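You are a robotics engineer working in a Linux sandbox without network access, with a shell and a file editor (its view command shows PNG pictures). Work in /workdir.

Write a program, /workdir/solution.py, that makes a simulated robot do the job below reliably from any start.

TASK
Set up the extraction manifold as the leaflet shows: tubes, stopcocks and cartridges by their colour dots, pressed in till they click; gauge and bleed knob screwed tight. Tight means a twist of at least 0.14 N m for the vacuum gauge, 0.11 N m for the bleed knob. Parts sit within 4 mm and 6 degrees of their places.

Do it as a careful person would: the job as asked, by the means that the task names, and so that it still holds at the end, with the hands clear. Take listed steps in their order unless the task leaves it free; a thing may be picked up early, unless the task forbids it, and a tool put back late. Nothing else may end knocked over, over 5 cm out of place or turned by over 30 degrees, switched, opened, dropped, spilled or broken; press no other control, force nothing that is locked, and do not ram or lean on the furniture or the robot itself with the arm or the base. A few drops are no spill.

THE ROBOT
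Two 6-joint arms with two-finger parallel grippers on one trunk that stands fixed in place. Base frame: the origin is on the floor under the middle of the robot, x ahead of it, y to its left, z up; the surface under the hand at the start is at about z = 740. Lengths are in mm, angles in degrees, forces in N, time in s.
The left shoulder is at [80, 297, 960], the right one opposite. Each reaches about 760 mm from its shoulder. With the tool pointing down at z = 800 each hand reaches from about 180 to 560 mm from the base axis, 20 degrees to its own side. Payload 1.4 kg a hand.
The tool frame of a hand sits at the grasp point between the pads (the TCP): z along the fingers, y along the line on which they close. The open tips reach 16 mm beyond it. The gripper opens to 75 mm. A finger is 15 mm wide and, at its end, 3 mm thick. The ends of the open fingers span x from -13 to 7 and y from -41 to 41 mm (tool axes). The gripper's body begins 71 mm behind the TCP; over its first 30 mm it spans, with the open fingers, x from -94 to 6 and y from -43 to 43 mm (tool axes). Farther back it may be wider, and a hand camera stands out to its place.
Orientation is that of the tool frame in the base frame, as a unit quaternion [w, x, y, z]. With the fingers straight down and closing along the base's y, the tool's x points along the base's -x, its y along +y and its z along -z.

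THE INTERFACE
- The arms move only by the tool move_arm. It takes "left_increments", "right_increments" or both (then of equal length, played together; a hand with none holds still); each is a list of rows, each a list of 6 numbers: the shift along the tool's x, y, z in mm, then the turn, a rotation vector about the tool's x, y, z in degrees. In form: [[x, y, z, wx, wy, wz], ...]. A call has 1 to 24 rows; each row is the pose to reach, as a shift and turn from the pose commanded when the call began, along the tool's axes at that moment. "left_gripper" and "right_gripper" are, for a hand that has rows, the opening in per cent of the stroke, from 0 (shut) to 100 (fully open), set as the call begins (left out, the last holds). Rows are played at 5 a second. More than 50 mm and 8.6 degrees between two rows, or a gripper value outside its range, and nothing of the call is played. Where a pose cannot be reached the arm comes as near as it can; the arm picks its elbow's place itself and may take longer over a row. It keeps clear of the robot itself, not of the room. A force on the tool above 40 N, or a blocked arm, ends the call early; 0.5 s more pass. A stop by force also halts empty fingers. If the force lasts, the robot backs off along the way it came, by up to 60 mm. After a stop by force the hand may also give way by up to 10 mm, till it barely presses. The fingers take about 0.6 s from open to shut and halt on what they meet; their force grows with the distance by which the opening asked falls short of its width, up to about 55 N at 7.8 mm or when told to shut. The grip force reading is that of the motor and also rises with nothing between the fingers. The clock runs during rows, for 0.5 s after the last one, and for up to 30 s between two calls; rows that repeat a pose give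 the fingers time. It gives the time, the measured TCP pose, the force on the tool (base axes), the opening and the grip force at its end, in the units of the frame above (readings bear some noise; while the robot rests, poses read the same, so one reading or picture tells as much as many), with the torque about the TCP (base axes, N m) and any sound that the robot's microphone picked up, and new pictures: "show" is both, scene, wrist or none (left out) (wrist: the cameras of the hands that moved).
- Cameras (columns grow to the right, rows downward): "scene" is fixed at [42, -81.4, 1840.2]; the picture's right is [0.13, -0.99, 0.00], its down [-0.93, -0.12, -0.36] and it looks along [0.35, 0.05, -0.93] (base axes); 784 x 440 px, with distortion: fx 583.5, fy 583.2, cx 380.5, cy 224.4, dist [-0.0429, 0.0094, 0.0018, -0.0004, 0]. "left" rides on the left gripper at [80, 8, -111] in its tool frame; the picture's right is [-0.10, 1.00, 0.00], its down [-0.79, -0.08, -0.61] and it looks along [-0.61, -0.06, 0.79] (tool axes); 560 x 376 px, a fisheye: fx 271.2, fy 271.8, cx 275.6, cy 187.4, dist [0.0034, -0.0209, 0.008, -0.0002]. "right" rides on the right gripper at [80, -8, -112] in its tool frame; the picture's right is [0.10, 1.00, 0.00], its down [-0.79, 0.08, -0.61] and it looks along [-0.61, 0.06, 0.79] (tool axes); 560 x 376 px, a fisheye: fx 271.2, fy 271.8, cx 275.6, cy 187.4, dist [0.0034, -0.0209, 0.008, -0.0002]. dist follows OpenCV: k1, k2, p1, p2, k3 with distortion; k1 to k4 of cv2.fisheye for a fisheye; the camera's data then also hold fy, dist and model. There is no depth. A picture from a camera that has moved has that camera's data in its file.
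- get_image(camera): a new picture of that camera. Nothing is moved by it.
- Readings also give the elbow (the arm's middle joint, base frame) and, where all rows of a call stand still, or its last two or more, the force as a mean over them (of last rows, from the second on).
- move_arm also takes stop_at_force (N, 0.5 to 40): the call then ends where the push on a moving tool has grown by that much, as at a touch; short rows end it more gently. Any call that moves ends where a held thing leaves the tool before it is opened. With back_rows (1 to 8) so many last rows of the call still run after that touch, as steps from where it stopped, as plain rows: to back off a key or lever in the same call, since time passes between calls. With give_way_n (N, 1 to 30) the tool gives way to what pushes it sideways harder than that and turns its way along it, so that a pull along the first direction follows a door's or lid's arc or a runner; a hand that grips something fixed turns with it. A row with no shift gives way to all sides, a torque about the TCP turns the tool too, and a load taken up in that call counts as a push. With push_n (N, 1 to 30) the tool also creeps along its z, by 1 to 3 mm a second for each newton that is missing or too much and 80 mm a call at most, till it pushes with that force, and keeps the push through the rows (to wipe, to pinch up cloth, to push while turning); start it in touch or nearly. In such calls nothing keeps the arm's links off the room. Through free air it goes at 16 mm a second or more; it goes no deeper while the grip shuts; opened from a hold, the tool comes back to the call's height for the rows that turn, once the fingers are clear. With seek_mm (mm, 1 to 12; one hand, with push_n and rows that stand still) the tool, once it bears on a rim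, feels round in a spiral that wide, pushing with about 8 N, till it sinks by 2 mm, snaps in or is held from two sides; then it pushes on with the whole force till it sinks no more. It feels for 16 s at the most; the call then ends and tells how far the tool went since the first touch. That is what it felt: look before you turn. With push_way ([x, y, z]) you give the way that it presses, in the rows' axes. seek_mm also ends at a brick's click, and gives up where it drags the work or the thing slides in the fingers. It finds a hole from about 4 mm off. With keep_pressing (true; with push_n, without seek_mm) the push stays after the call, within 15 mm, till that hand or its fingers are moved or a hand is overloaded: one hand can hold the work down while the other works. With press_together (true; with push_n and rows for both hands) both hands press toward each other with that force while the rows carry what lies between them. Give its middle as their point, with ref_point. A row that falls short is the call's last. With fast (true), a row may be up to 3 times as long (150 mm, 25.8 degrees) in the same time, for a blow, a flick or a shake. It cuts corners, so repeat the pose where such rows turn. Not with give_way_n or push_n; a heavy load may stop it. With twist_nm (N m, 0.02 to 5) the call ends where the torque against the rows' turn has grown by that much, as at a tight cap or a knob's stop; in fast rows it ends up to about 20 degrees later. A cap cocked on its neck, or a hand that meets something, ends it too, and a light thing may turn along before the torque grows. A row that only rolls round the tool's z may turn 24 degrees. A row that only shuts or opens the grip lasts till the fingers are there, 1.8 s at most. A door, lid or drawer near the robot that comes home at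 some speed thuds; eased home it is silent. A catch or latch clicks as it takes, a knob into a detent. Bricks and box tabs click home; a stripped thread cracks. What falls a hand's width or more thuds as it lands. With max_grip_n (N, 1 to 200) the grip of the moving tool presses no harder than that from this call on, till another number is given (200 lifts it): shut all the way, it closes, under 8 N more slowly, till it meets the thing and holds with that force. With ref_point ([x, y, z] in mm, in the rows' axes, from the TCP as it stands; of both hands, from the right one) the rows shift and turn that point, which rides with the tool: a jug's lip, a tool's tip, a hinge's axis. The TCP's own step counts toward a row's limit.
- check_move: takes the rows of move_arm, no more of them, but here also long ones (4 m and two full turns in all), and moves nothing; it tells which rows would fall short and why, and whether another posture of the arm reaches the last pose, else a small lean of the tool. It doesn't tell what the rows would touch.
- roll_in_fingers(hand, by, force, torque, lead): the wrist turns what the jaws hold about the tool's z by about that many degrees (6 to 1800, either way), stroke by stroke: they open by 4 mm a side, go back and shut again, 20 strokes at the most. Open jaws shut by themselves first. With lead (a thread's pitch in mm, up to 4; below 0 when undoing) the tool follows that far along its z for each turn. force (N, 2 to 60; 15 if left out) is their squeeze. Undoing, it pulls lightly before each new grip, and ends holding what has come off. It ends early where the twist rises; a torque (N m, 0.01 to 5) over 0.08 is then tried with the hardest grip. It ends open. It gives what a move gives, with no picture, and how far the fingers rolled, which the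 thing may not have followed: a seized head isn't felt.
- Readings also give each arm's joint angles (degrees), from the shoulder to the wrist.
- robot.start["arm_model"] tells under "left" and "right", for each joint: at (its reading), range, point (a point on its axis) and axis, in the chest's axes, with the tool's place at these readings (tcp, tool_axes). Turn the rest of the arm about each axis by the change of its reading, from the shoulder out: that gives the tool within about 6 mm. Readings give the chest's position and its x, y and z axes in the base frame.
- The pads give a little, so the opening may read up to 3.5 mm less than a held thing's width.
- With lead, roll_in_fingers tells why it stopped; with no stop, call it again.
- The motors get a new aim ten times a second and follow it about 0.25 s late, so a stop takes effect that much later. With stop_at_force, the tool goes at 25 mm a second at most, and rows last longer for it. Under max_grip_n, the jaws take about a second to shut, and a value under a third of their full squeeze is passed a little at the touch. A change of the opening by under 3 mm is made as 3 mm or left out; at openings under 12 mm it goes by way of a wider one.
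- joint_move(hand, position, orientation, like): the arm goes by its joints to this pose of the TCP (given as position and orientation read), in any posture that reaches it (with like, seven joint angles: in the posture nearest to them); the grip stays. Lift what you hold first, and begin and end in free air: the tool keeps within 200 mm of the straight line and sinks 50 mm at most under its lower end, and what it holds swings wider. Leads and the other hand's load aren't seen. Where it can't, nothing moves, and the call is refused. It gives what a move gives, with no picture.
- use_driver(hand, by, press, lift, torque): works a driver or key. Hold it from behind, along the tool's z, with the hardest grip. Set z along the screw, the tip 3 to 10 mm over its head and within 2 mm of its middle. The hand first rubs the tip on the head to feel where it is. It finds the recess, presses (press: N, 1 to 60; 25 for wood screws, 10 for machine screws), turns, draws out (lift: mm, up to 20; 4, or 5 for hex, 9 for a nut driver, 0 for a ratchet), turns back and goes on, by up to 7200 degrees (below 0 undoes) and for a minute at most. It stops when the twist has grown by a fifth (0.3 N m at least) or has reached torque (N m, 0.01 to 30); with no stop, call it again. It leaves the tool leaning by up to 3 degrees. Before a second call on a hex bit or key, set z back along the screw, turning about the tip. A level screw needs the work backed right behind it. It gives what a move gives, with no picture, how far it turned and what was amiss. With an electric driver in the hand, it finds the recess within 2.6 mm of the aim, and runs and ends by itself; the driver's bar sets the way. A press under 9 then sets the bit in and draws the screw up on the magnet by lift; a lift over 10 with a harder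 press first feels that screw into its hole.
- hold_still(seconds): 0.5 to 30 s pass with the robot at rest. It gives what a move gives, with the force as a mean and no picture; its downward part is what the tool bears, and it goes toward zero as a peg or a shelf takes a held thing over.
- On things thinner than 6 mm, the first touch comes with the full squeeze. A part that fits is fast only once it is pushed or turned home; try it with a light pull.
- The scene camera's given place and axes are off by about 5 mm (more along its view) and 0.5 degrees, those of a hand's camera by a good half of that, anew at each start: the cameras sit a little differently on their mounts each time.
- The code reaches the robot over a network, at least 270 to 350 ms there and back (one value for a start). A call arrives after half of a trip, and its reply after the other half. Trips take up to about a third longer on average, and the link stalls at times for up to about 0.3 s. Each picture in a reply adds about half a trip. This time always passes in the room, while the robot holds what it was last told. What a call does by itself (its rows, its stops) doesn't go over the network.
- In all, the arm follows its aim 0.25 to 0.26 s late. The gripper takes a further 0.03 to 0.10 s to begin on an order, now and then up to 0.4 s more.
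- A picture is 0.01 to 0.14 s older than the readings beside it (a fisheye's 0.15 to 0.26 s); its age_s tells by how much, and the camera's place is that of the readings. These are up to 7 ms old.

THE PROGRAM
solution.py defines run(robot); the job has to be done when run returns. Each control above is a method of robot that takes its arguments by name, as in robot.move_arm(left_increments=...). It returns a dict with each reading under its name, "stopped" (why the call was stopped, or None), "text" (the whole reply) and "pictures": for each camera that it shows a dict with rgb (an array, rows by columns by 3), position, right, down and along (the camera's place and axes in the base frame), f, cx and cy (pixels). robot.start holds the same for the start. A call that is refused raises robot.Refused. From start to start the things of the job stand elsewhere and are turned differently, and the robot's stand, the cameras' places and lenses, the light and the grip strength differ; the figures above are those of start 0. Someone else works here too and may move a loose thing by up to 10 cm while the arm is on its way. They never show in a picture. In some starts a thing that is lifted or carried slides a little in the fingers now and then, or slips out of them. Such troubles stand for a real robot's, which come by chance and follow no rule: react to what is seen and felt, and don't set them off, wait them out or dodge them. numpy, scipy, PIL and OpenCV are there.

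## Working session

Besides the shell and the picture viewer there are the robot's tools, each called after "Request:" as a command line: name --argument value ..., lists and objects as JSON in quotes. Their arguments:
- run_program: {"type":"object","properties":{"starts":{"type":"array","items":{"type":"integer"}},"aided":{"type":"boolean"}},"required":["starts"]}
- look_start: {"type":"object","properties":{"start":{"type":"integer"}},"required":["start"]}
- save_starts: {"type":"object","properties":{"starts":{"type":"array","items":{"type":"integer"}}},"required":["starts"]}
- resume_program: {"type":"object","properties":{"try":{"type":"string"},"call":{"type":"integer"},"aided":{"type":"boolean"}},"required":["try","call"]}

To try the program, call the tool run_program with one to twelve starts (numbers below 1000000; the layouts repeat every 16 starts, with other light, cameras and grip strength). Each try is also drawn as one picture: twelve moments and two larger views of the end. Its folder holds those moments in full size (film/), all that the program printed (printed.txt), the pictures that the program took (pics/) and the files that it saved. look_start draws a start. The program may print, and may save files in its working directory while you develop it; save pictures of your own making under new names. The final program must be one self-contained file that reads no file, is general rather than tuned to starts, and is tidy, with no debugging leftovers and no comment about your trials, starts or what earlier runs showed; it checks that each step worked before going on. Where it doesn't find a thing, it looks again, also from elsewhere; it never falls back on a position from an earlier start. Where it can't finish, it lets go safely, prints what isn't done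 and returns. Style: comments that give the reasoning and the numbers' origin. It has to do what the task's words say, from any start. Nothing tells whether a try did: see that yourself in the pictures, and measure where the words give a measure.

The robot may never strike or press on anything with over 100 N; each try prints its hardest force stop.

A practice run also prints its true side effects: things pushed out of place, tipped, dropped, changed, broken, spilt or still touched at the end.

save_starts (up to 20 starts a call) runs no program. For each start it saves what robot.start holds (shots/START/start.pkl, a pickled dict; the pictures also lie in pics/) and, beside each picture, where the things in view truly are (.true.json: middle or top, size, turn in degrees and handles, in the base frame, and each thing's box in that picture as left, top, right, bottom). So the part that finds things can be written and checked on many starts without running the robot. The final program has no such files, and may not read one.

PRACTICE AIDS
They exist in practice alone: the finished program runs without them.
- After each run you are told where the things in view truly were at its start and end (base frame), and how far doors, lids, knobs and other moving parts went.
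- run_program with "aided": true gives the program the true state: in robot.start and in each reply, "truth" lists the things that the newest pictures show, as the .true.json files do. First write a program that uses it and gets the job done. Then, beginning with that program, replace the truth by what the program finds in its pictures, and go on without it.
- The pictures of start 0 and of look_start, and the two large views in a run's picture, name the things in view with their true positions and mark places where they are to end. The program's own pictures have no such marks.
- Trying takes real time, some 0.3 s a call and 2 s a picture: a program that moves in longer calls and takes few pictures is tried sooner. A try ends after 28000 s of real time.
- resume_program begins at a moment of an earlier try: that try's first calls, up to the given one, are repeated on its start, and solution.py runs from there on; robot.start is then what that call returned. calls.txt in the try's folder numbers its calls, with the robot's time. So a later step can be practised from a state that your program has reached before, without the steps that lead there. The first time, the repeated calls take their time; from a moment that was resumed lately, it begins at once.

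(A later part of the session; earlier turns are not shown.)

```bash
cd /workdir; cat src/i_hands.py src/j_job.py
```

```text
# ---------------------------------------------------------------- taking and placing

# Where to try next if a part misses its hole: across and along the closing line. Across comes
# first, as only that way can a part have shifted between the pads.
ASIDE = ((0, 0), (0, 0), (1.5, 0), (-1.5, 0), (0, 1.5), (0, -1.5), (3, 0), (-3, 0), (4.5, 0), (-4.5, 0))


class Handler(Scout):
    """Takes things and puts them down, each time aiming from a picture taken just before."""

    def lower(self, arm, T, step):
        """Go down to a pose or till something bears; friction can fake a light touch, so it is tried twice."""
        for force in (6, 11):
            if arm.line(T, step, stop_at_force=force) or arm.place()[2, 3] < T[2, 3] + 6.5:
                return

    def approach(self, arm, site, frame_, opening):
        """Bring the open fingers round a thing."""
        thing = site.thing

        def at(height):
            return raised(thing.pose @ frame_, height)

        self.travel(arm, at(site.hover(frame_)), opening)
        self.confirm(arm, thing)
        if max(apart(site.at, thing.pose)) > 6:
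            raise Trouble(f'the {thing.name} is not quite where it seemed')
        if site.hover(frame_) > 36:
            arm.line(at(site.hover(frame_) - 9), 4)
        arm.line(at(18), 6)
        if thing.seat is None:
            self.confirm(arm, thing)
        self.lower(arm, at(0), 4)
        if apart(arm.place(), at(0))[0] > 7:
            thing.astray = thing.seat is None
            raise Trouble(f'the fingers do not get round the {thing.name}')

    def seize(self, arm, site, number):
        thing, table = site.thing, site.table
        frame_, width, span = table.frame[number], table.width[number], table.span[number]
        opening = site.opening(arm.hand, frame_, span)
        self.approach(arm, site, frame_, opening)
        # The pads bring a thing into the middle and square it to themselves; the rest of a miss stays.
        miss = to_row(inverse(arm.place()) @ thing.pose @ frame_) * (1, 0, 1, 0, 1, 0)
        arm.grip(0, max_grip_n=200)
        if not width - PAD_GIVE < arm.gap < span + 2.5:
            thing.astray = thing.seat is None or arm.gap < width
            arm.grip(opening)
            raise Trouble(f'the fingers missed the {thing.name}')
        if thing is self.world.lid:
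            frame_ = table.frame[table.key == table.key[number]][0]
        arm.take(thing, from_row(miss) @ inverse(frame_), width, span)

    def put(self, arm, site):
        """Set the held thing into a site and let go of it."""
        thing, planned, spin = arm.load, None, None

        def at(height):
            return raised(site.place() @ spin @ inverse(arm.hold), height)

        for attempt, (across, along) in enumerate(ASIDE):
            # A thing that has slid far in the fingers needs another pose of the hand.
            for _ in range(2):
                if planned is None or max(apart(planned, arm.hold)) > 6:
                    planned, (cost, spin) = arm.hold, site.spin_for(arm.hand, arm.hold, arm.span)
                    if np.isinf(cost):
                        raise Trouble(f'the {thing.name} lies badly in the hand')
                    self.travel(arm, at(site.lift))
                    if site.seat is self.world.tray:
                        self.confirm(arm, site.seat)
                    else:
                        self.match(arm.view())
            arm.line(at(site.depth + 12), 3.5)
            self.match(arm.view())
            closing = unit(at(0)[:3, 1] * (1, 1, 0))
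            aside = across * np.cross(closing, EZ) + along * closing
            aim = pose(aside) @ at(0)
            # Near full stretch a small turn of the tool is a large one of the elbow, which overshoots.
            if site.seat is self.world.lid and apart(aim, arm.place())[1] < 2.5:
                aim = pose(aside - self.offset(arm, site)) @ arm.place()
            # Short steps use up the joints' friction before the part meets the rim.
            for height in (5.5, 3, 2.5, 2):
                arm.line(raised(aim, site.depth + height), 2, stop_at_force=8)
                if height < 4 and np.hypot(*(self.offset(arm, site) - aside)[:2]) < 0.6:
                    break
            if site.seat is self.world.lid:
                arm.line(raised(aim, site.depth - 4), 1.5)
                seated = self.click_home(arm, site, trusting=attempt % 2)
            else:
                self.lower(arm, raised(aim, -4), 2 if site.depth < 30 else 4.5)
                seated = self.offset(arm, site)[2] < max(3.5, site.depth / 6)
            if seated:
                if site.seat is self.world.tank and thing.kind in VALVE_HOLES:
                    arm.press(8)
                self.release(arm, site, spin)
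                return
            arm.line(raised(arm.place(), site.depth + 14 - self.offset(arm, site)[2]), 5, trust=0)
        raise Trouble(f'the {thing.name} does not go in')

    def offset(self, arm, site):
        """How far the foot of the thing in the hand is from its place."""
        return (arm.place() @ arm.hold - site.place())[:3, 3]

    def click_home(self, arm, site, trusting):
        """Press a part into its socket till it snaps. False if it has missed the socket."""
        arm.heard = ''
        arm.press(4)
        offset = self.offset(arm, site)
        if np.hypot(*offset[:2]) > 7 or offset[2] < -4 or offset[2] > site.depth - 1 + 3 * trusting:
            return 'snap' in arm.heard
        # The fits take up to 25 N, and friction in the joints eats a quarter of what is asked.
        for force in (24, 34, 42):
            arm.press(force)
            if 'snap' in arm.heard:
                arm.load.done = True
                return True
            if self.offset(arm, site)[2] > site.depth - 2.5:
                return False
        # It is in but has not snapped. Pulling it out would lift the lid, so it stays for another press.
        return True

    def release(self, arm, site, spin):
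        thing = arm.load
        frame_ = spin @ inverse(arm.hold)
        arm.relax()
        if site.seat is None:
            site.local = pose(self.offset(arm, site) * (1, 1, 0)) @ site.local
        arm.load = thing.holder = None
        self.settle(thing, site, spin)
        arm.grip(site.opening(arm.hand, frame_, arm.span))
        arm.line(raised(arm.place(), site.hover(frame_)))

    def set_down(self, arm):
        """Get rid of a held thing where it can be taken anew: in a free hole, or else on the bench."""
        thing = arm.load
        for find in (free_holes, free_spots):
            sites = find(self.world, thing)
            costs = [site.spin_for(arm.hand, arm.hold, arm.span)[0] for site in sites]
            for k in np.argsort(costs)[:2]:
                if arm.load and np.isfinite(costs[k]):
                    with contextlib.suppress(Trouble):
                        self.put(arm, sites[k])
        if arm.load:
            self.let_go(arm)

    def let_go(self, arm):
        """Lower a held thing, as it lies in the hand, onto the most open spot in reach."""
        thing, room = arm.load, bench_room(self.world, arm.load)
        joints = posture(arm.hand, tool_pose(shoulder(arm.hand) * (1, 1, 0) + (350, 0, BENCH + 150), 0, 10))
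        poses = [links(arm.hand, np.r_[swing, joints[1:]])[6] for swing in range(-50, 70, 5)]
        self.travel(arm, max(poses, key=lambda T: room(footprint(thing, T @ arm.hold)).min()))
        arm.line(raised(arm.place(), -128), 5, stop_at_force=8)
        arm.lose()
        arm.grip(STROKE)
        arm.withdraw()

    def drag(self, site):
        """Pull the lid along the bench toward where it can be lifted."""
        pull = best_drag(self.world, site)
        if pull is None:
            raise Impasse('the lid is out of reach')
        hand, frame_, hook, shift = pull
        arm, opening = self.arms[hand], 60 if hook else 32
        self.approach(arm, site, frame_, opening)
        if not hook:
            arm.grip(0, max_grip_n=30)
        # The soft wrist is set against the lid's friction of about 2 N, and a hook is kept down.
        start, force = arm.place(), 2 * unit(shift) - 1.0 * hook * EZ
        count = int(np.linalg.norm(shift) / 7) + 1
        arm.follow([straining(hand, pose(shift * k / count) @ start, force * min(1, k / 3), 16 * EZ)
                    for k in range(1, count + 1)], 0, stop_at_force=18)
        arm.relax()
        self.world.put(site.thing, pose((arm.place() - start)[:3, 3] * (1, 1, 0)) @ site.thing.pose)
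        site.thing.astray = True
        arm.grip(opening)
        arm.withdraw()

    def recover(self, thing, sites):
        """Get back to empty hands and a known place for the thing."""
        for arm in self.arms.values():
            arm.withdraw()
            if arm.load:
                self.set_down(arm)
        self.catch_up()
        if thing.astray:
            self.relocate(thing, sites)

    def bring(self, thing, goals):
        """Carry a thing to one of the sites that `goals` gives, with as many stops and new tries as it needs."""
        sites, reason = goals(), 'it takes too many stops'
        for _ in range(10):
            try:
                self.recover(thing, sites)
                local = thing.pose if thing.seat is None else inverse(thing.seat.pose) @ thing.pose
                start, ends = Site(self.world, thing, thing.seat, local, thing.depth), goals()
                if not ends:
                    return
                leg = route(self.world, start, ends)
                if leg:
                    hand, number, end = leg
                    arm, sites = self.arms[hand], [start, end]
                    self.seize(arm, start, number)
                    arm.line(raised(arm.place(), start.lift))
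                    self.put(arm, end)
                    if end in ends:
                        return
                elif thing is self.world.lid and start.own.high[:, 2].max() < BENCH + LID_TOP + 5:
                    self.drag(start)
                else:
                    raise Impasse(f'no hand can bring the {thing.name} to its place')
            except Impasse:
                raise
            except Trouble as trouble:
                reason = trouble
                self.world.mishaps += [arm.place() for arm in self.arms.values()]
        raise Impasse(f'gave up on the {thing.name}: {reason}')


# ---------------------------------------------------------------- the job

# Valve parts: how deep they drop before the thread takes, how deep they end, the pitch, and a
# grip that slips at about 0.35 N m. So the fingers act as a torque wrench, at twice what is asked.
THREADS = {'gauge': (4.5, 8.5, 1.25, 24), 'knob': (0, 6.5, 1.1, 26)}
# The rise of the twist, over what the joints' friction takes, that counts as tight.
TIGHT = 0.17


class Job(Handler):
    """The steps of the leaflet."""

    def __init__(self, robot):
        super().__init__(robot)
        self.reasons = {}

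    def fit(self, thing, seat, place, depth):
        def goals():
            there = thing.seat is seat and not thing.astray and apart(thing.pose, seat.pose @ pose(place))[0] < 10
            return [] if there else [Site(self.world, thing, seat, pose(place), depth)]

        self.bring(thing, goals)

    def fit_valve(self, thing):
        tank, depth = self.world.tank, THREADS[thing.kind][0]
        place = *VALVE_HOLES[thing.kind], BLOCK_TOP - depth
        self.fit(thing, tank, place, depth)
        for _ in range(3):
            self.screw(thing)
            if thing.done:
                return
            self.put(thing.holder, Site(self.world, thing, tank, pose(place), depth))
        raise Trouble(f'the thread of the {thing.name} does not take')

    def screw(self, thing):
        """Turn a valve part clockwise, stroke by stroke, till the fingers slip on it.

        After the first turn it gets a light pull; if the thread has not taken, it stays in the hand.
        """
        world, (first, last, pitch, squeeze) = self.world, THREADS[thing.kind]
        hole = pose((*VALVE_HOLES[thing.kind], BLOCK_TOP))
        hand, frame_, angle = best_stroke(Site(world, thing, world.tank, raised(hole, -last)))
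        arm, width = self.arms[hand], ROUND_GRIPS[thing.kind][0]
        angles, opening = np.linspace(0, angle, int(angle / 7.5) + 2), width + 2 * SLACK
        thing.pose = world.tank.pose @ raised(hole, -first)
        self.approach(arm, Site(world, thing, world.tank, raised(hole, -first)), frame_, opening)

        def at(angle_, depth):
            return world.tank.pose @ raised(hole, -min(depth, last)) @ spun(2, -angle_) @ frame_

        twists = [0.0] * 3
        for turned in range(0, round(360 * ((last - first) / pitch + 4)), angle):
            # In the first turn the hand runs ahead of the thread, which presses the part into it.
            depth, lead = first + pitch * turned / 360, pitch / 360 + (turned < 360) / angle
            arm.follow([at(a, depth + lead * a) for a in angles[1:]], 0.5, True, opening=0, max_grip_n=squeeze)
            twists.append(arm.torque[2])
            if abs(arm.gap - width) > PAD_GIVE:
                arm.grip(opening)
                thing.astray = True
                raise Trouble(f'the {thing.name} is no longer in its hole')
            if turned < 360 <= turned + angle and not self.holds_fast(arm):
                arm.take(thing, inverse(frame_), width, width)
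                arm.withdraw()
                return
            arm.follow([at(a, depth + pitch * angle / 360) for a in angles[-2::-1]], 0, True, opening=opening)
            limit = np.clip(np.median(twists), 0, 0.08) + TIGHT
            if min(twists[-3:]) > limit:
                thing.pose, thing.depth, thing.done = world.tank.pose @ raised(hole, -last), last, True
                arm.withdraw()
                return
            # Past the thread's length, a weak twist means that the fingers slip too soon.
            if turned > 360 * (last - first) / pitch and twists[-1] <= limit:
                squeeze = min(1.1 * squeeze, 45)
        raise Impasse(f'the {thing.name} does not get tight')

    def holds_fast(self, arm):
        start = arm.place()
        arm.line(raised(start, 9), 1.5, stop_at_force=7)
        if (arm.place() - start)[2, 3] > 5.5:
            return False
        arm.line(start, 2, trust=0)
        return True

    def fit_into_tank(self, thing, height):
        """The rack and the lid: a picture has to show them in place."""
        tank = self.world.tank
        self.fit(thing, tank, (0, 0, height), TANK_RIM - height)
        arm = min(self.arms.values(), key=lambda some: apart(some.place(), tank.pose)[0])
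        for skip in range(3):
            if thing in self.match(self.look_at(apply(tank.pose, (0, 0, 140)), skip) if skip else arm.view())[1]:
                if max(apart(thing.pose, raised(tank.pose, height))) < 4:
                    thing.done = True
                    return
        raise Trouble(f'the {thing.name} does not sit right')

    def fit_tube(self, tube):
        self.fit(tube, self.world.rack, (PORTS[tube.colour], 0, 4), RACK_TOP - 4)
        tube.done = True

    def stand_up(self, part):
        """A lying part goes into the tray first, while the lid is not yet in the way."""
        with contextlib.suppress(Trouble):
            self.bring(part, lambda: [] if part.seat else free_holes(self.world, part))

    def fit_on_lid(self, part):
        """Stopcocks and the plug go 7 mm into the lid, cartridges 8 mm into the stopcocks."""
        lid, x = self.world.lid, PORTS[part.colour or 'grey']
        height, depth = (LID_TOP + 20, 8) if part.kind == 'cartridge' else (LID_TOP - 7, 7)
        if part.kind == 'cartridge' and not any(t.kind == 'stopcock' and t.colour == part.colour for t in self.world.riders(lid)):
            raise Impasse(f'the {part.name} has no stopcock to go on')
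        if part.seat is lid:
            self.press_again(part)
        else:
            self.fit(part, lid, (x, 0, height), depth)
        if not part.done:
            raise Trouble(f'the {part.name} was not heard to click')

    def press_again(self, part):
        """Press a part that stands in its socket, with the grip that suits that place best."""
        site = Site(self.world, part, part.seat, inverse(part.seat.pose) @ part.pose, part.depth)
        cost, hand, number = transfer(site, site)
        if np.isinf(cost):
            raise Impasse(f'no hand gets at the {part.name}')
        arm, frame_ = self.arms[hand], site.table.frame[number]
        self.seize(arm, site, number)
        self.click_home(arm, site, trusting=True)
        self.release(arm, site, frame_ @ arm.hold)

    def attempt(self, step, things):
        """Do a step for each of the things; one that fails is tried again after the others."""
        for _ in range(3):
            for thing in things:
                if not thing.done:
                    try:
                        step(thing)
                    except Trouble as trouble:
                        self.reasons[thing] = trouble
        return all(thing.done for thing in things)

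    def assemble(self):
        world = self.world
        # From the far port to the near one, so that nothing is carried over parts that stand already.
        tubes, cartridges, stopcocks = (sorted(world.parts[kind], key=lambda t: -PORTS[t.colour]) for kind in TRAY_ROWS)
        self.attempt(self.fit_valve, [world.gauge, world.knob])
        if self.attempt(lambda rack: self.fit_into_tank(rack, TANK_FLOOR), [world.rack]) and self.attempt(self.fit_tube, tubes):
            for cartridge in cartridges:
                self.stand_up(cartridge)
            if self.attempt(lambda lid: self.fit_into_tank(lid, LID_HEIGHT), [world.lid]):
                self.attempt(self.fit_on_lid, [world.plug] + stopcocks)
                self.attempt(self.fit_on_lid, cartridges)

    def finish(self):
        """Empty hands, out of the way, and a word on what is left."""
        for arm in self.arms.values():
            with contextlib.suppress(Trouble):
                arm.withdraw()
                if arm.load:
                    self.set_down(arm)
                self.travel(arm, PARKED)
        world = self.world
        for thing in world.things:
            if not thing.done and thing not in (world.tank, world.tray, world.stand, world.leaflet):
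                print(f'Not done: the {thing.name} ({self.reasons.get(thing, "an earlier step failed")}).')


def run(robot):
    job = Job(robot)
    try:
        job.survey()
        job.assemble()
    except Trouble as trouble:
        print(f'Stopped: {trouble}.')
    job.finish()
```

```bash
cd /workdir/dev; cat t63.py t61.py t58.py x10.py harness.py mk.sh sub.py; cat t62.py | head -80
```

```text
from t61 import *
c=(-44,0,-130)
def adj(F,T):
    A=inverse(T)@F; R=A[:3,:3]; return np.block([[R,np.radians(np.cross(A[:3,3],R.T)).T],[0*R,R]])
def model(key):
  def f(r):
    g=hand_torque(r,c); S=r['S']; F=links(r['hand'],r['q']); A=[adj(x,F[6]) for x in [pose(shoulder(r['hand']))]+F]
    return dict(d=S[:,:1]*r[key],g2=S[:,1:2]*g[1],g45=S[:,3:5]*g[3:5],b45=S[:,3:5]*np.tanh(g[3:5]/.1),bp=A[0][:,:3],rx=A[0][:,3:4],ry=A[0][:,4:5],lp=np.hstack([a[:,:3] for a in A[1:]]),lr=np.hstack([a[:,3:] for a in A[1:]]))
  return f
WS=(.03,.06,.11,.16,.25,.5,1)
for name,I in D.items():
    T={}; pq={}; dirs={h:np.zeros(len(WS)) for h in HANDS}; by={r['n']:r for r in I}
    for i,nm,kw,o in load('024_start'+name):
        now={h:posture(h,tcp(o,h))[0] for h in HANDS} if 'left_position' in o else {by[i]['hand']:by[i]['q'][0]} if i in by else {}
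        for h,q in now.items(): dirs[h]=np.clip(dirs[h]+(q-pq.get(h,q))/np.array(WS),-1,1); pq[h]=q
        if i in by: by[i].update(zip(WS,dirs[by[i]['hand']]))
for w in WS: go(w,pick(C,model(w)),w==.11,**K)
for loc in ((.2,.05),(.3,.03),(.3,.05)): go(w,pick(C,model(.11)),False,loc=loc,tl=K['tl'])
from t60 import *
K=dict(loc=(.4,.05),tl=np.array((.2,.2,.13,.06,.06,.06)))
def hand_torque(r,c):
    f=r['read'][:3,:3].T@-EZ; return np.r_[np.degrees(f),np.cross(c,f)]@r['S']/100
def ex(c=(-40,0,-110),wd=.1,more=lambda r:{}):
    def f(r):
        g=hand_torque(r,c); S=r['S']
        return {**{f'g{j+1}':S[:,j:j+1]*g[j] for j in (1,2,3,4)},**{f'b{j+1}':S[:,j:j+1]*np.tanh(g[j]/wd) for j in (3,4,5)},**base(r),**more(r)}
    return f
if __name__=='__main__':
  for c in ((-40,0,-110),(-30,0,-110),(-20,0,-110),(-44,0,-130),(-30,0,-70)): go(c,pick(C+'d1 toolr',ex(c)),False,**K)
  for wd in (.01,.03,.06,.2): go(wd,pick(C+'d1 toolr',ex((-36,0,-110),wd)),False,**K)
  B,X,Wm,grp=go('x',pick(C+'d1 toolr',ex()),**K)
  for k in ('bxy','bz','rx','ry','c1','d1','g4','b4','g5','b5','tz','tx'): v=Wm[:,grp==k]; print(k,'mean',v.mean(0),'sd',v.std(0),'l-r',(v[::2]-v[1::2]).mean(0),(v[::2]-v[1::2]).std(0))
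# information of each picture about camera and things
from hv import *
import hv
def recs(name):
    R=pickle.load(open(f'rec{name}.pkl','rb'))
    for i,_,kw,o in load('024_start'+name):
        if i in R: R[i]['data']=o['pictures'][R[i]['hand']]
    return R
if __name__=='__main__':
  for name in sys.argv[1:]:
    R=recs(name); hv.looks=lambda run:R; out=[]
    for n in sorted(R):
        job,v=scene(name,n); r=R[n]; w=job.world; by={t.name:t for t in w.things}
        fit=Fit(v.picture(),v.tool(),r['mount'],[3,3,3,1,1,1]); screens=w.screens(more=v.load.solids(v.tool()@v.hold,False) if v.load else ()); keys=[]
        for nm,ver in r['seen']:
            t=by[nm]
            if t.pose is not None and t.kind in LANDMARKS and job.offer(fit,w.edges(t),t.pose,(2,2,.7,.3,.3,.7),screens,.55): keys.append((nm,ver,t.pose,fit.last['count']))
        if keys:
            s=np.concatenate(fit.spreads); C=np.linalg.inv(fit.covariance); p=C@fit.rows.ravel(); C=C-np.eye(len(s))
            out.append(dict(n=n,hand=r['hand'],q=r['q'],read=r['read'],tool=r['tool'],load=r['load'],keys=keys,C=C/np.outer(s,s),p=p/s))
    pickle.dump(out,open(f'inf{name}.pkl','wb')); print(name,len(out),flush=True)
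MAXT=8; MAXS=3600
def torques(arm,force,torque):
    R=arm.read[:3,:3].T
    return np.r_[np.degrees(R@force)/1000,R@torque]@joint_slopes(arm.hand,arm.joints)
def bear(arm,force,gain=0.8):
    lever=arm.read[:3,:3]@arm.hold[:3,3]/1000
    miss=torques(arm,arm.force-force*EZ,arm.torque-np.cross(lever,force*EZ))
    aim=links(arm.hand,posture(arm.hand,arm.aim)+np.clip(gain*np.degrees(miss/np.array([400,400,350,20,10,10])),-6,6))[6]
    row=to_row(inverse(arm.aim)@aim); row/=max(1,np.linalg.norm(row[3:])/8.4)
    arm.play([row]*2)
def show(self,arm,site,f):
    with np.printoptions(precision=2):
        say('PRESS',f,'dq',posture(arm.hand,arm.aim)-posture(arm.hand,arm.read),'tau',-torques(arm,arm.force,arm.torque),'off',_off(self,arm,site),'F',arm.force,'rot',to_row(inverse(self.T0)@arm.read)[3:],arm.heard[:8].strip())
def click_home(self,arm,site,trusting):
    if site.thing.kind!='cartridge': return _ch(self,arm,site,trusting)
    arm.heard=''; self.T0=arm.read; aim0=arm.aim; show(self,arm,site,0)
    for f in (4,6,8,10,12,14,16,18,20,22,24,26,28,28):
        bear(arm,f); show(self,arm,site,f); o=_off(self,arm,site)
        if np.hypot(*o[:2])>12 or o[2]<-10 or 'blocked' in arm.text: break
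    for f in (20,12,6,2,0,0):
        if f<arm.force[2]+3: bear(arm,f); show(self,arm,site,f)
    self.match(arm.view()); self.offset(arm,site)
    arm.load.done='snap' in arm.heard
    return arm.load.done
_ch=Handler.click_home; Handler.click_home=click_home
def body(job):
    w=job.world; by=lambda k,c:[t for t in w.parts[k] if t.colour==c][0]
    job.attempt(lambda lid: job.fit_into_tank(lid,LID_HEIGHT),[w.lid])
    job.attempt(job.fit_on_lid,[by('stopcock',c) for c in ('blue','green','yellow')])
    job.attempt(job.fit_on_lid,[by('cartridge',c) for c in ('blue','green','yellow')])
Job.finish=lambda s:None


# ================================================================ development only
import pickle, time, sys, re, os, traceback, glob
np.set_printoptions(precision=1,suppress=True,linewidth=220)
class Log:
    def __init__(s,r,n=0):
        s.r=r; s.start=r.start; s.Refused=r.Refused; s.f=open('log.pkl','wb'); s.n=n; s.put('start',{},r.start); s.truth={}
    def put(s,name,kw,out):
        o=out
        if isinstance(out,dict):
            o=dict(out)
            if 'pictures' in o: o['pictures']={c:{k:(cv2.imencode('.png',v)[1].tobytes() if k=='rgb' else v) for k,v in p.items()} for c,p in o['pictures'].items()}
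        pickle.dump((s.n,name,kw,o),s.f); s.f.flush(); s.n+=1
    def __getattr__(s,name):
        def call(**kw):
            if time.time()-T0>MAXS: raise Enough()
            try: out=getattr(s.r,name)(**kw)
            except s.r.Refused as e:
                s.put(name,kw,{'refused':str(e)}); raise
            s.put(name,kw,out); s.last=out
            for t in out.get('truth') or []: s.truth[t['name']]=t
            return out
        return call
LOG=None; T0=time.time(); OUT=None
def say(*a):
    print(f'[{LOG.n-1} {time.time()-T0:.0f}s]',*a,file=OUT,flush=True)
def drawfit(fit,sc=2,im=None):
    p=fit.picture; im=cv2.resize(p.rgb,None,fx=sc,fy=sc,interpolation=cv2.INTER_CUBIC) if im is None else im
    for k,it in enumerate(fit.items,1):
        for u in p.project(apply(fit.view(k),fit.visible(k)[:,POINT])): cv2.circle(im,tuple(np.round(((u+.5)*sc-.5)*4).astype(int)),4,(0,255,0) if it['held'] else (255,0,255),-1,cv2.LINE_AA,2)
    return im
HELD=[None]
_ml=Scout.match_load
def match_load(self,view,picture):
    HELD[0]=_ml(self,view,picture); return HELD[0]
Scout.match_load=match_load
_match=Scout.match
def match(self,view,*a,**k):
    before=view.tool(); arm=view.arm; HELD[0]=None; g=arm.grasp
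    fit,seen=_match(self,view,*a,**k); h=HELD[0]
    say('look',arm.hand[0],'d',to_row(inverse(before)@view.tool()),'sp',self.belief.spread(arm.hand,view.joints)[:3],' '.join(f"{t.name.replace(' ','_')}:{fit.items[n-1]['count']}/{fit.items[n-1]['share']*100:.0f}" for t,n in seen.items()),*(['HELD',h.change(1),h.last['count'],round(h.last['share'],2)] if h else ['HELD?'] if view.load else []))
    if view.n==LOG.n-1:
        im=drawfit(fit); im=drawfit(h,im=im) if h else im
        cv2.imwrite(f'f{view.n:04d}.jpg',im[::-1,::-1,::-1],[1,85])
        with open('looks.pkl','ab') as f: pickle.dump(dict(n=view.n,hand=arm.hand,before=before,tool=view.tool(),mount=arm.mount,gap=view.gap,grasp=g,hold=arm.hold,load=view.load and view.load.name,spread=self.belief.spread(arm.hand,view.joints),things={t.name:(t.pose,t.seat and t.seat.name,t.depth) for t in self.world.placed()}),f)
    return fit,seen
Scout.match=match
_ti=Trouble.__init__
def ti(s,m):
    say('TROUBLE',m); Exception.__init__(s,m); TROUBLES[0]+=1
    if TROUBLES[0]>MAXT: raise Enough()
Trouble.__init__=ti
def traced(cls,name,fmt):
    f=getattr(cls,name)
    def g(self,*a,**k):
        say('>>',name,fmt(self,*a,**k)); return f(self,*a,**k)
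    setattr(cls,name,g)
sitename=lambda s: f"{s.thing.name}@{s.seat.name if s.seat else 'bench'}{s.local[:3,3]}"
traced(Handler,'seize',lambda s,arm,site,n: f"{sitename(site)} {arm.hand} lean{site.table.lean[n]:.0f} tilt{site.table.tilt[n]:.0f} h{site.table.height[n]:.0f}")
traced(Handler,'put',lambda s,arm,site: sitename(site))
traced(Handler,'release',lambda s,arm,site,spin: f"off {s.offset(arm,site)} tilt {angle_between((arm.place()@arm.hold)[:3,2],site.at[:3,2]):.1f}")
traced(Handler,'drag',lambda s,site: sitename(site))
traced(Scout,'relocate',lambda s,t,*a: t.name)
traced(Scout,'inspect',lambda s,t,p,r: f'{t.name} {p[:2]} missed {t.missed}')
traced(Job,'screw',lambda s,t: t.name)
_off=Handler.offset
def offset(s,arm,site):
    r=_off(s,arm,site); say('offset',r); return r
Handler.offset=offset
_vi=View.__init__
def vi(self,*a): _vi(self,*a); self.n=LOG.n-1
View.__init__=vi
_accept=Scout.accept
def accept(self,thing,s):
    _accept(self,thing,s); say('found',thing.name,'in',s.view.n,s.count,round(s.share,2),thing.pose[:3,3],thing.pose[:3,2],round(heading(thing.pose[:,0]),1))
Scout.accept=accept
_scan=Scout.scan
def scan(self,view,thing,*a):
    r=_scan(self,view,thing,*a)
    if r and (a or thing.kind in RESTS): say('scan',thing.name,view.n,' '.join(f'{s.merit:.0f}/{s.share*100:.0f}@{s.middle[0]:.0f},{s.middle[1]:.0f}^{s.pose[2,2]:.1f}' for s in r[:3]))
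    return r
Scout.scan=scan
_play=Arm.play
def play(self,rows,opening=None,**o):
    r0=self.read; a0=self.aim; ok=_play(self,rows,opening,**o); want=a0@from_row(np.array(rows[-1],float))
    extra=[l[:150] for l in self.text.split('\n') if not re.match(r'(left|right)_|time|chest|stops so|(left|right) joints allow|truth',l)]
    say(self.hand[0],len(rows),'d',self.read[:3,3]-r0[:3,3],'err',self.read[:3,3]-want[:3,3],round(apart(self.read,want)[1],1),'at',self.place()[:3,3],'F',self.force,'T',np.round(self.torque*100).astype(int),'gap',self.gap,{**o,**({} if opening is None else {'open':round(float(opening),1)})} or '',*extra)
    return ok
Arm.play=play
class Pk(pickle.Pickler):
    def persistent_id(s,o):
        if isinstance(o,Log): return 'LOG'
        if isinstance(o,type) and globals().get(o.__name__) is o and o.__module__==Scout.__module__: return o.__name__
class Un(pickle.Unpickler):
    def persistent_load(s,n): return LOG if n=='LOG' else globals()[n]
def checkpoint(job,tag=''):
    with open(f's{LOG.n-1:04d}.pkl','wb') as f: Pk(f).dump(job)
    say('CHECKPOINT',tag)
def stepped(name):
    f=getattr(Job,name)
    def g(self,thing,*a,**k):
        checkpoint(self,f'{name} {thing.name}'); return f(self,thing,*a,**k)
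    setattr(Job,name,g)
for name in ('fit_valve','fit_into_tank','fit_tube','fit_on_lid','screw'): stepped(name)
def begin(robot,resume=None):
    global LOG,OUT
    OUT=open('trace.txt','w')
    if resume and robot.start['time']>0:
        LOG=Log(robot,resume[1]); job=Un(open(glob.glob(f'/workdir/runs/{resume[0]}*/s{resume[1]:04d}.pkl')[0],'rb')).load()
        for t in job.world.things: t.paint(t.colour)
        return LOG,job
    LOG=Log(robot); return LOG,None
class Enough(Exception): pass
def run(robot):
    robot,job=begin(robot,RESUME)
    try:
        try:
            if job is None:
                job=Job(robot); job.survey()
            body(job)
        except Trouble as trouble:
            print(f'Stopped: {trouble}.')
        job.finish()
    except Enough: print("cut off by the harness")
    except Exception: print(traceback.format_exc()[-500:])
    print(f'calls {LOG.n} real {time.time()-T0:.0f}s cpu {time.process_time():.0f}s troubles {TROUBLES[0]}')
def body(job): job.assemble()
RESUME=None; MAXT=99; MAXS=1e9; TROUBLES=[0]
#!/bin/bash
cd /workdir; cat src/*.py dev/harness.py dev/$1 > solution.py; python -m py_compile solution.py && rm -rf __pycache__
def sub(f,a,b,c=1):
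    f='/workdir/src/'+f if '/' not in f else f; s=open(f).read(); assert a in s,(f,a); open(f,'w').write(s.replace(a,b,c))
from t61 import *
def mis(r):
    F=links(r['hand'],r['q']); R=F[6][:3,:3].T; G={}
    for k,axs in ((0,(0,)),(1,(0,2)),(2,(0,2)),(3,(0,)),(4,(1,)),(5,(1,2))):
        for a in axs: ax=F[k][:3,a]; G[f'm{k+1}{"xyz"[a]}']=np.r_[R@np.radians(np.cross(ax,F[6][:3,3]-F[k][:3,3])),R@ax][:,None]
    for k,a in ((0,0),(0,1),(1,2),(2,0),(3,0),(3,2)): G[f'l{k+1}{"xyz"[a]}']=np.r_[R@F[k][:3,a],0,0,0][:,None]
    return G
c=(-44,0,-130)
go('mis',pick(C+'d1 toolr',ex(c,.1,mis)),**K)
def few(r,extra=()):
    g=hand_torque(r,c); S=r['S']; G=r['G']; m=mis(r)
    return dict(g2=S[:,1:2]*g[1],g45=S[:,3:5]@(g[3:5,None]),b45=S[:,3:5]@np.tanh(g[3:5,None]/.1),bp=G['basep'],rx=G['baser'][:,:1],ry=G['baser'][:,1:2],tp=G['toolp'],**{k:m[k] for k in extra})
go('few',pick(C+'d1 toolr',few),**K)
go('few+',pick(C+'d1 d2 d3 d4 d5 d6 t1 t2 t3 t4 t5 toolr',few),**K)
```

```bash
cd /workdir/dev; cat t59.py t60.py t54.py dry.py rp.py hv.py t43.py; cat ov.sh st.sh
```

```text
from lib import *
from t56 import tau
import sys,os
np.set_printoptions(precision=2,suppress=True,linewidth=200)
NAMES='42 3 5 12 33 36 34 38 39 41 43 46'.split()
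def grav(hand,q):
    F=links(hand,q); ax=np.array([f[:3,k] for f,k in zip(F,(2,1,1,1,2,0))]); ax[[0,4,5]]*=SIDE[hand]*np.array([[1],[-1],[1]]); g=np.zeros(6)
    for k,m,c in ((1,1.2,(0,0,132)),(2,.9,(120,0,55)),(3,.45,(60,0,30)),(6,1.0,(-40,0,-110))):
        p=apply(F[k],c)
        for j in range(min(k,5)+1): g[j]+=np.cross(p-F[j][:3,3],-9.81*m*EZ)@ax[j]/1000
    return g
def dataset():
    if os.path.exists('ds.pkl'): return pickle.load(open('ds.pkl','rb'))
    D={}
    for name in NAMES:
        I=pickle.load(open(f'inf{name}.pkl','rb')); T={}; last={}; pq={}; dirs={h:np.zeros(6) for h in HANDS}
        for i,nm,kw,o in load('024_start'+name):
            if 'left_joint angles' in o:
                last={h:tau(o,h) for h in HANDS}
                for h in HANDS:
                    if h in pq: dirs={**dirs,h:np.clip(dirs[h]+(last[h][1]-pq[h])/.5,-1,1)}
                    pq[h]=last[h][1]
            T[i]=last,dirs
        for r in I: r['tau']=T[r['n']][0][r['hand']][0]; r['dir']=T[r['n']][1][r['hand']]; r['g']=grav(r['hand'],r['q']); r['S']=joint_slopes(r['hand'],r['q']); r['e']=to_row(inverse(r['read'])@r['tool'])
        D[name]=I
    pickle.dump(D,open('ds.pkl','wb')); return D
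MID=np.array([10,35,110,0,90,0])
def feats(r):
    S,q,g=r['S'],r['q'],r['g']; G={}
    for j in range(6):
        s=S[:,j:j+1]; a=np.radians(q[j]); G[f'c{j+1}']=s; G[f'lin{j+1}']=s*np.radians(q-MID)[j]
        for k in (1,2,3,5): G[f'h{k}_{j+1}']=s*np.array([np.sin(k*a),np.cos(k*a)])
        if j: G[f'g{j+1}']=s*g[j]; G[f'b{j+1}']=s*np.tanh(g[j]/(.1 if j<5 else .02))
        G[f'd{j+1}']=s*r['dir'][j]; G[f't{j+1}']=s*r['tau'][j]
    R=r['read'][:3,:3].T; lever=r['read'][:3,3]-shoulder(r['hand'])
    G['toolp']=np.eye(6)[:,:3]; G['toolr']=np.vstack([np.radians(np.cross(np.eye(3),-camera_place(r['hand']))).T,np.eye(3)]); G['tcpr']=np.eye(6)[:,3:]
    G['basep']=np.vstack([R,0*R]); G['baser']=np.vstack([R@np.radians(np.cross(np.eye(3),lever)).T,R])
    return G
def build(I,feats,loc=(.4,.08),tl=(.3,.3,.2,.1,.1,.1)):
    keys={}
    for r in I:
        for nm,ver,T,c in r['keys']: keys.setdefault((nm,ver),T)
    kl=list(keys); rows=[]
    for r in I:
        G=feats(r); F=np.hstack(list(G.values())); grp=sum(([k]*v.shape[1] for k,v in G.items()),[]); m=F.shape[1]
        A=np.zeros((len(r['p']),2*m+6*len(kl))); y0=np.zeros(len(r['p'])); h=HANDS.index(r['hand']); A[:6,h*m:h*m+m]=F; y0[:6]=r['e']
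        for k,(nm,ver,T,c) in enumerate(r['keys'],1):
            i=2*m+6*kl.index((nm,ver)); T0=keys[nm,ver]; A[6*k:6*k+6,i:i+6]=np.eye(6); y0[6*k:6*k+6]=np.r_[T[:3,3]-T0[:3,3],Rotation.from_matrix(T[:3,:3]@T0[:3,:3].T).as_rotvec(degrees=True)]
        l,U=np.linalg.eigh(r['C']); ok=l>1e-3; H=np.sqrt(l[ok])[:,None]*U[:,ok].T; z=U[:,ok].T@r['p']/np.sqrt(l[ok])+H@y0
        sl=np.r_[np.repeat(loc,3),np.concatenate([np.array(tl)*(4 if nm=='leaflet' else 1) for nm,*_ in r['keys']])]
        Lc=np.linalg.cholesky(np.eye(ok.sum())+H*sl**2@H.T); rows.append((np.linalg.solve(Lc,H@A),np.linalg.solve(Lc,z),np.log(np.diag(Lc)).sum(),A,y0,r))
    tp=np.concatenate([(30,30,.5,.15,.15,8) if abs(T[2,3]-740)<1.5 and k[0]!='leaflet' else (30,30,5,3,3,8) for k,T in keys.items()])
    return rows,grp,tp
def solve(B,sd,it=25,mean=None):
    grp=np.array(B[0][1]*2); W=[np.ones(len(b[0])) for b in B]
    N=[[(A.T@A,A.T@z) for A,z,*_ in b[0]] for b in B] if 0 else None
    for t in range(it):
        num={k:0 for k in sd}; den={k:0 for k in sd}; ev=0; X=[]; chi=[]
        for (rows,_,tp),w in zip(B,W):
            s=np.r_[[sd[k] for k in grp],tp]; A=np.vstack([a[0]*np.sqrt(v) for a,v in zip(rows,w)])*s; z=np.concatenate([a[1]*np.sqrt(v) for a,v in zip(rows,w)])
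            P=np.eye(len(s))+A.T@A; Cv=np.linalg.inv(P); x=Cv@(A.T@z); X.append(x*s)
            c=np.array([((a[1]-a[0]@(x*s))**2).sum() for a in rows]); d=np.array([len(a[1]) for a in rows]); chi.append(np.median(c/d))
            ev+=-.5*((w*c).sum()+x@x+np.linalg.slogdet(P)[1])-sum(a[2] for a in rows)+.5*(d*np.log(w)).sum(); w[:]=np.minimum(1,1.5*d/c)
            for k in sd: i=np.flatnonzero(grp==k); num[k]+=((x*s)[i]**2).sum(); den[k]+=(1-np.diag(Cv)[i]).sum()
        sd={k:max(np.sqrt(num[k]/max(den[k],1e-9)),1e-3) for k in sd}
    return sd,ev,X,np.array(chi)
if __name__=='__main__':
    D=dataset(); B=[build(I,feats) for I in D.values()]; sd={k:.3 for k in B[0][1]}
    sd,ev,X,chi=solve(B,sd); print('ev',round(ev),'chi',chi); grp=np.array(B[0][1]); m=len(grp); Wm=np.array([x[h*m:h*m+m] for x in X for h in (0,1)])
    print(' '.join(f'{k}:{v:.2f}'+(f'(m{Wm[:,grp==k].mean():.2f})' if (grp==k).sum()==1 else '') for k,v in sd.items() if v>.015))
from t59 import *
D=dataset()
b=Belief(World())
def old(r): return {'all':b.terms(r['hand'],r['q'])[:,6:]}
def pick(names,extra=lambda r:{}):
    def f(r):
        if 'G' not in r: r['G']=feats(r)
        return {**{k:r['G'][k] for k in names.split()},**extra(r)}
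    return f
def go(tag,f,show=True,**k):
    B=[build(I,f,**k) for I in D.values()]; sd,ev,X,chi=solve(B,{k:.5 for k in B[0][1]},10); grp=np.array(B[0][1]); m=len(grp); Wm=np.array([x[h*m:h*m+m] for x in X for h in (0,1)])
    print(tag,k or '',round(ev),'chi %.2f'%np.median(chi),' '.join(f'{k}:{v:.2f}'+(f'({Wm[:,grp==k].mean():.2f})' if (grp==k).sum()==1 else '') for k,v in sd.items() if show),flush=True); return B,X,Wm,grp
C='c1 c2 c3 c4 c5 c6 '
def base(r):
    G=r['G']; return {'bxy':G['basep'][:,:2],'bz':G['basep'][:,2:],'rx':G['baser'][:,:1],'ry':G['baser'][:,1:2],'tx':G['toolp'][:,:1],'ty':G['toolp'][:,1:2],'tz':G['toolp'][:,2:]}
if __name__=='__main__':
    go('old',old); go('old',old,loc=(1,.15))
    go('A',pick(C+'d1 g2 g3 g4 b4 g5 b5 g6 b6 toolr',base))
    go('noBase',pick(C+'d1 g2 g3 g4 b4 g5 b5 toolr toolp'))
    go('B',pick(C+'d1 g2 g3 g4 b4 g5 b5 toolr lin1 lin2 lin3 lin4 lin5 lin6 h1_5 h2_5',base))
    for loc in ((.2,.08),(.4,.04),(.6,.08),(.4,.12)): go('A',pick(C+'d1 g2 g3 g4 b4 g5 b5 toolr',base),False,loc=loc)
    for s in (.5,2): go('A',pick(C+'d1 g2 g3 g4 b4 g5 b5 toolr',base),False,tl=s*np.array((.3,.3,.2,.1,.1,.1)))
# replay a run with the source it ran with; save every picture's measurement
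import sys,glob,pickle
for f in sorted(glob.glob('/workdir/src_024/*.py')): exec(compile(open(f).read(),f,'exec'))
from tl import load
class End(Exception): pass
class Fake:
    class Refused(Exception): pass
    def __init__(s,run): s.log=load(run); s.n=0; s.start=s.dec(s.log[0][3])
    def dec(s,o):
        if 'pictures' in o: o={**o,'pictures':{c:{**p,'rgb':cv2.imdecode(np.frombuffer(p['rgb'],np.uint8),1)} for c,p in o['pictures'].items()}}
        return o
    def __getattr__(s,name):
        def call(**kw):
            s.n+=1
            if s.n>=len(s.log) or s.log[s.n][1]!=name or set(kw)!=set(s.log[s.n][2]): raise End()
            o=s.log[s.n][3]
            if 'refused' in o: raise s.Refused(o['refused'])
            return s.dec(o)
        return call
_vi=View.__init__
def vi(self,*a): _vi(self,*a); self.n=R.n
View.__init__=vi
_m=Scout.match
def match(self,view,focus=()):
    P={t:(t.pose,VER.get(t,0)) for t in self.world.placed()}; before=view.tool()
    rec=dict(n=view.n,hand=view.arm.hand,before=before,mount=view.arm.mount,gap=view.gap,grasp=view.arm.grasp,load=view.load and view.load.name,read=view.read,q=view.joints)
    fit,seen=_m(self,view,focus)
    rec.update(tool=view.tool(),hold=view.arm.hold,spread=self.belief.spread(view.arm.hand,view.joints),seen=[(t.name,VER.get(t,0)) for t in seen],things={t.name:(t.pose,t.seat and t.seat.name,t.depth) for t in self.world.placed()},stocked=self.world.stocked)
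    OUT[view.n]=rec
    return fit,seen
Scout.match=match
for nm in ('accept','settle'):
    def wrap(f):
        def g(self,thing,*a): VER[thing]=VER.get(thing,0)+1; return f(self,thing,*a)
        return g
    setattr(Scout,nm,wrap(getattr(Scout,nm)))
for name in sys.argv[1:]:
    R=Fake('024_start'+name); OUT={}; VER={}
    try: run(R)
    except End: pass
    print(name,R.n,len(R.log),len(OUT),flush=True); pickle.dump(OUT,open(f'rec{name}.pkl','wb'))
# offline dry run of the planner with a fake robot
from t10 import full
from lib import *
import sys,time,copy,traceback
np.set_printoptions(precision=0,suppress=True)
def world_of(s):
    o=full(s); w=World()
    for a,b in zip(w.things,o.things):
        a.paint(b.colour); a.pose=b.pose.copy()
        if b.seat is not None: a.seat=w.tray; a.depth=770-a.pose[2,3]
    if s==15: w.stand.pose=pose((0,-60,0))@w.stand.pose
    w.stocked=True; w.mark_borders(); return w
class FA(Arm):
    def __init__(s,hand,belief):
        s.hand,s.belief=hand,belief; s.load=s.hold=s.grasp=None; s.refuge=0; s.heard=''; s.gap=75; s.joints=PARKED.astype(float); s.read=s.aim=links(hand,s.joints)[6]; s.torque=np.zeros(3); s.n=0; s.rows=0
        s.mount=pose((80,0,-111))
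    def play(s,rows,opening=None,**o):
        s.aim=s.read=s.aim@from_row(np.array(rows[-1],float)); s.joints=posture(s.hand,s.read); s.n+=1; s.rows+=len(rows)
        if leeway(s.joints).min()<-1: OUT.append(f'LIMIT{leeway(s.joints).min():.0f}')
        if opening is not None: s.gap=opening or WIDTH[0]
        s.heard+='snap'; return True
    def view(s): return None
    def press(s,f): s.heard+='snap'
WIDTH=[0]; OUT=[]
class Dry(Job):
    def __init__(s,n):
        s.world=world_of(n); s.belief=Belief(s.world); s.arms={h:FA(h,s.belief) for h in HANDS}; s.reasons={}
    def survey(s): pass
    def match(s,*a): return None,s.world.things
    def confirm(s,*a): pass
    def click_home(s,arm,site,trusting): arm.line(raised(arm.place(),-3)); arm.load.done=True; return True
    def seize(s,arm,site,n):
        t=site.table; WIDTH[0]=t.width[n]; s.c=site.best(arm.hand,t.key[n])[0]
        OUT.append(f"{site.thing.kind[:3]}:{arm.hand[0]}{t.lean[n]:.0f}"+(f"t{t.tilt[n]:.0f}" if t.tilt[n] else '')+(f"h{t.height[n]:.0f}" if site.thing.kind in('cartridge','gauge','knob') else ''))
        Job.seize(s,arm,site,n)
    def put(s,arm,site):
        c=site.spin_for(arm.hand,arm.hold,arm.span)[0]+s.c
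        OUT[-1]+=(f"({c:.0f})" if c>14 else '')+('' if site.seat in(s.world.tank,s.world.lid) or (site.seat is s.world.rack and abs(site.local[0,3]-PORTS[site.thing.colour])<1) else '>'+(site.seat.kind if site.seat else f'bench{site.at[:2,3]}^{site.at[2,2]:.0f}'))
        Job.put(s,arm,site)
    def lower(s,arm,T,step): arm.line(raised(T,4) if arm.load else T,step)
    def screw(s,t):
        w=s.world; hole=pose((*VALVE_HOLES[t.kind],BLOCK_TOP-THREADS[t.kind][1]))
        h,f,a=best_stroke(Site(w,t,w.tank,hole)); OUT.append(f'screw:{h[0]}{a}@{np.degrees(np.arcsin(-f[2,0])):.0f}'); t.done=True; t.pose=w.tank.pose@hole
    def relocate(s,t,sites=()): t.astray=False
    def attempt(s,step,things):
        r=Job.attempt(s,step,things); OUT.append('|'); return r
_bd=best_drag
def best_drag(w,site):
    r=_bd(w,site); OUT.append('drag:'+(f"{r[0][0]}{'hook' if r[2] else 'pinch'}x{r[1][0,3]:.0f}L{np.degrees(np.arcsin(-r[1][2,0])):.0f}t{np.degrees(np.arcsin(r[1][2,1])):.0f}{r[3][:2]}" if r else 'NONE')); return r
import lib; lib.best_drag=best_drag
_fw=find_way
WAYS=[]
def find_way(hand,start,end,gap,solids,opening=None,load=None,harm=None):
    t=time.time(); w=_fw(hand,start,end,gap,solids,opening,load,harm)
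    if harm:
        P=np.array([links(hand,a+(b-a)*s)[6] for a,b in zip(w,w[1:]) for s in np.linspace(0,1,15)]); z=np.array([apply(T,load[:,:3])[:,2].min()-BENCH for T in P]); WAYS.append((P,z))
        if VERB: OUT.append(f'<{len(w)-1}l z{z.max():.0f} {time.time()-t:.0f}s>')
    return w
VERB=1; lib.find_way=find_way
_ti=Trouble.__init__
def ti(s,m): OUT.append(f'!{m}!'); Exception.__init__(s,m)
Trouble.__init__=ti
if __name__=='__main__':
  for n in map(int,sys.argv[1:]):
    OUT.clear(); t0=time.time(); j=Dry(n)
    try: j.assemble(); j.finish()
    except Exception: traceback.print_exc()
    print(n,' '.join(OUT)[:1500],f"[{time.time()-t0:.0f}s {sum(a.n for a in j.arms.values())} calls {sum(a.rows for a in j.arms.values())} rows]",flush=True)
# offline: load a checkpoint and logged pictures
from lib import *
import io
class Un(pickle.Unpickler):
    def persistent_load(s,n): return None if n=='LOG' else globals()[n]
def state(run,n): return Un(open(glob.glob(f'/workdir/runs/{run}*/s{n:04d}.pkl')[0],'rb')).load()
def views(job,run):
    out={}
    for i,c,p,r,_ in pics(run+'*'):
        if c!='scene':
            job.arms[c].gap=r[c+'_finger_gap']; out[i]=View(job.arms[c],p)
    return out
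# hv.py [-o] run:n ... : zoomed crops of the held thing (raw | overlay)
from lib import *
import sys
np.set_printoptions(precision=1,suppress=True,linewidth=200)
@functools.cache
def looks(run):
    out={}
    with open(rundir(run)+'/looks.pkl','rb') as f:
        while True:
            try: r=pickle.load(f); out[r['n']]=r
            except EOFError: break
    for i,name,kw,o in load(run):
        if i in out: out[i]['data']=o['pictures'][out[i]['hand']]
    return out
class FakeView(View):
    def __init__(s,r,w):
        s.data=dict(r['data']); s.data['rgb']=cv2.imdecode(np.frombuffer(s.data['rgb'],np.uint8),1); s.gap=r['gap']; s.r=r
        s.arm=SimpleNamespace(mount=r['mount'],grasp=r['grasp'],hold=r['hold'],hand=r['hand']); s.hold=r['hold']
        s.load=r['load'] and Thing(*r['load'].split()[::-1])
    def tool(s): return s.r['tool']
def scene(run,n):
    r=looks(run)[n]; w=World(); by={}
    for k in w.parts:
        for t,c in zip(w.parts[k],COLOURS): t.paint(c)
    by={t.name:t for t in w.things}
    for name,(T,seat,depth) in r['things'].items(): by[name].pose=T; by[name].seat=seat and by[seat]; by[name].depth=depth
    w.stocked=True; job=Job.__new__(Job); job.world=w
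    return job,FakeView(r,w)
def crop(v,fits=(),at=None,sc=4,box=(36,50),things=()):
    p=v.picture(); im=cv2.resize(p.rgb,None,fx=sc,fy=sc,interpolation=cv2.INTER_CUBIC)
    im=(255*(im/255.)**.8).astype(np.uint8)
    dot=lambda u,c: cv2.circle(im,tuple(np.round(((u+.5)*sc-.5)*4).astype(int)),4,c,-1,cv2.LINE_AA,2)
    for fit in fits:
        for k,it in enumerate(fit.items,1):
            for u in p.project(apply(fit.view(k),fit.visible(k)[:,POINT])): dot(u,(0,255,0))
    for T,pts,c in things:
        for u in p.project(apply(inverse(v.camera())@T,pts)): dot(u,c)
    c=(p.project(apply(inverse(v.arm.mount),at))*sc).astype(int)
    im=np.pad(im,((400,400),(400,400),(0,0))); c+=400
    return np.ascontiguousarray(im[c[1]-box[1]*sc:c[1]+box[1]*sc,c[0]-box[0]*sc:c[0]+box[0]*sc][::-1,::-1])
def args():
    for a in sys.argv[1:]:
        run,ns=a.split(':')
        for n in ns.split(','): yield run.replace('_','_start'),int(n)
if __name__=='__main__':
    A=[];B=[];L=[]
    for run,n in args():
        job,v=scene(run,n); at=apply(v.hold,(0,0,v.load.edges[:,2].max()*.4)); f=job.match_load(v,v.picture())
        if f: print(n,f.change(1),f.last['count'],round(f.last['share'],2))
        box=(30,66) if v.load.kind=='cartridge' else (30,36)
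        A.append(crop(v,(),at,box=box)); B.append(crop(v,[f] if f else [],at,box=box)); L.append(n)
    montage(A+B,len(A),'a',labels=L+L)
from hv import *
import time
class B:
    def spread(s,h,j=None): return s.v.r['spread']
def prep(run,n):
    job,v=scene(run,n); job.belief=B(); job.belief.v=v; v.joints=None; return job,v
def show(ss): return ' '.join(f'{s.merit:.0f}/{s.share*100:.0f}@{s.middle[0]:.0f},{s.middle[1]:.0f},{s.middle[2]:.0f}^{s.pose[2,2]:.2f}h{heading(s.pose[:,2]):.0f}' for s in ss[:3])
if __name__=='__main__':
  for run,n,kind,c,r in [('023_start3',473,'lid',(528,-109),250),('023_start3',475,'lid',(528,-109),250),('023_start3',460,'lid',(470,-370),250),('023_start8',257,'rack',(537,-363),250),('023_start11',50,'rack',(573,-342),170),('023_start5',84,'gauge',(487,-18),140),('023_start5',89,'gauge',(487,-18),140),('023_start6',52,'gauge',(251,-368),50),('023_start6',56,'gauge',(251,-368),50),('023_start2',66,'gauge',(533,-275),140),
     ('023_start12',167,'knob',(277,2),140),('023_start12',177,'knob',(277,2),140),('023_start12',128,'knob',(281,-391),140),('023_start2',140,'knob',(205,-373),140),('023_start2',148,'knob',(205,-373),140)]:
    job,v=prep(run,n); t=getattr(job.world,kind); t.astray=True; t.pose=pose((*c,900)); t0=time.time()
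    ss=job.scan(v,t,[(m-r,m+r) for m in c]); print(run[9:],n,kind,show(ss),f'{time.time()-t0:.1f}s')
#!/bin/bash
# ov.sh run [pattern]
grep -E "${2:-TROUBLE|>> (drag|relocate)}" /workdir/runs/${1/_/_start}/trace.txt | sed -e 's/  */ /g' -e 's/\[ /[/g' -e 's/ [0-9]*s\]/]/' | cut -c1-${W:-150}
#!/bin/bash
# st.sh from to run : compact move lines (at, F, T, gap)
W=400 ./tr.sh $1 $2 $3 | sed -E -e 's/ [0-9]+s\]/]/' -e 's/ d \[[^]]*\] err/ e/' -e 's/max_grip_n/G/; s/stop_at_force/S/; s/open: /o/' -e 's/stopped in row [0-9]+ \([a-z]+ hand\)://' -e 's/ sp \[[^]]*\]//' | cut -c1-${W:-150}
```

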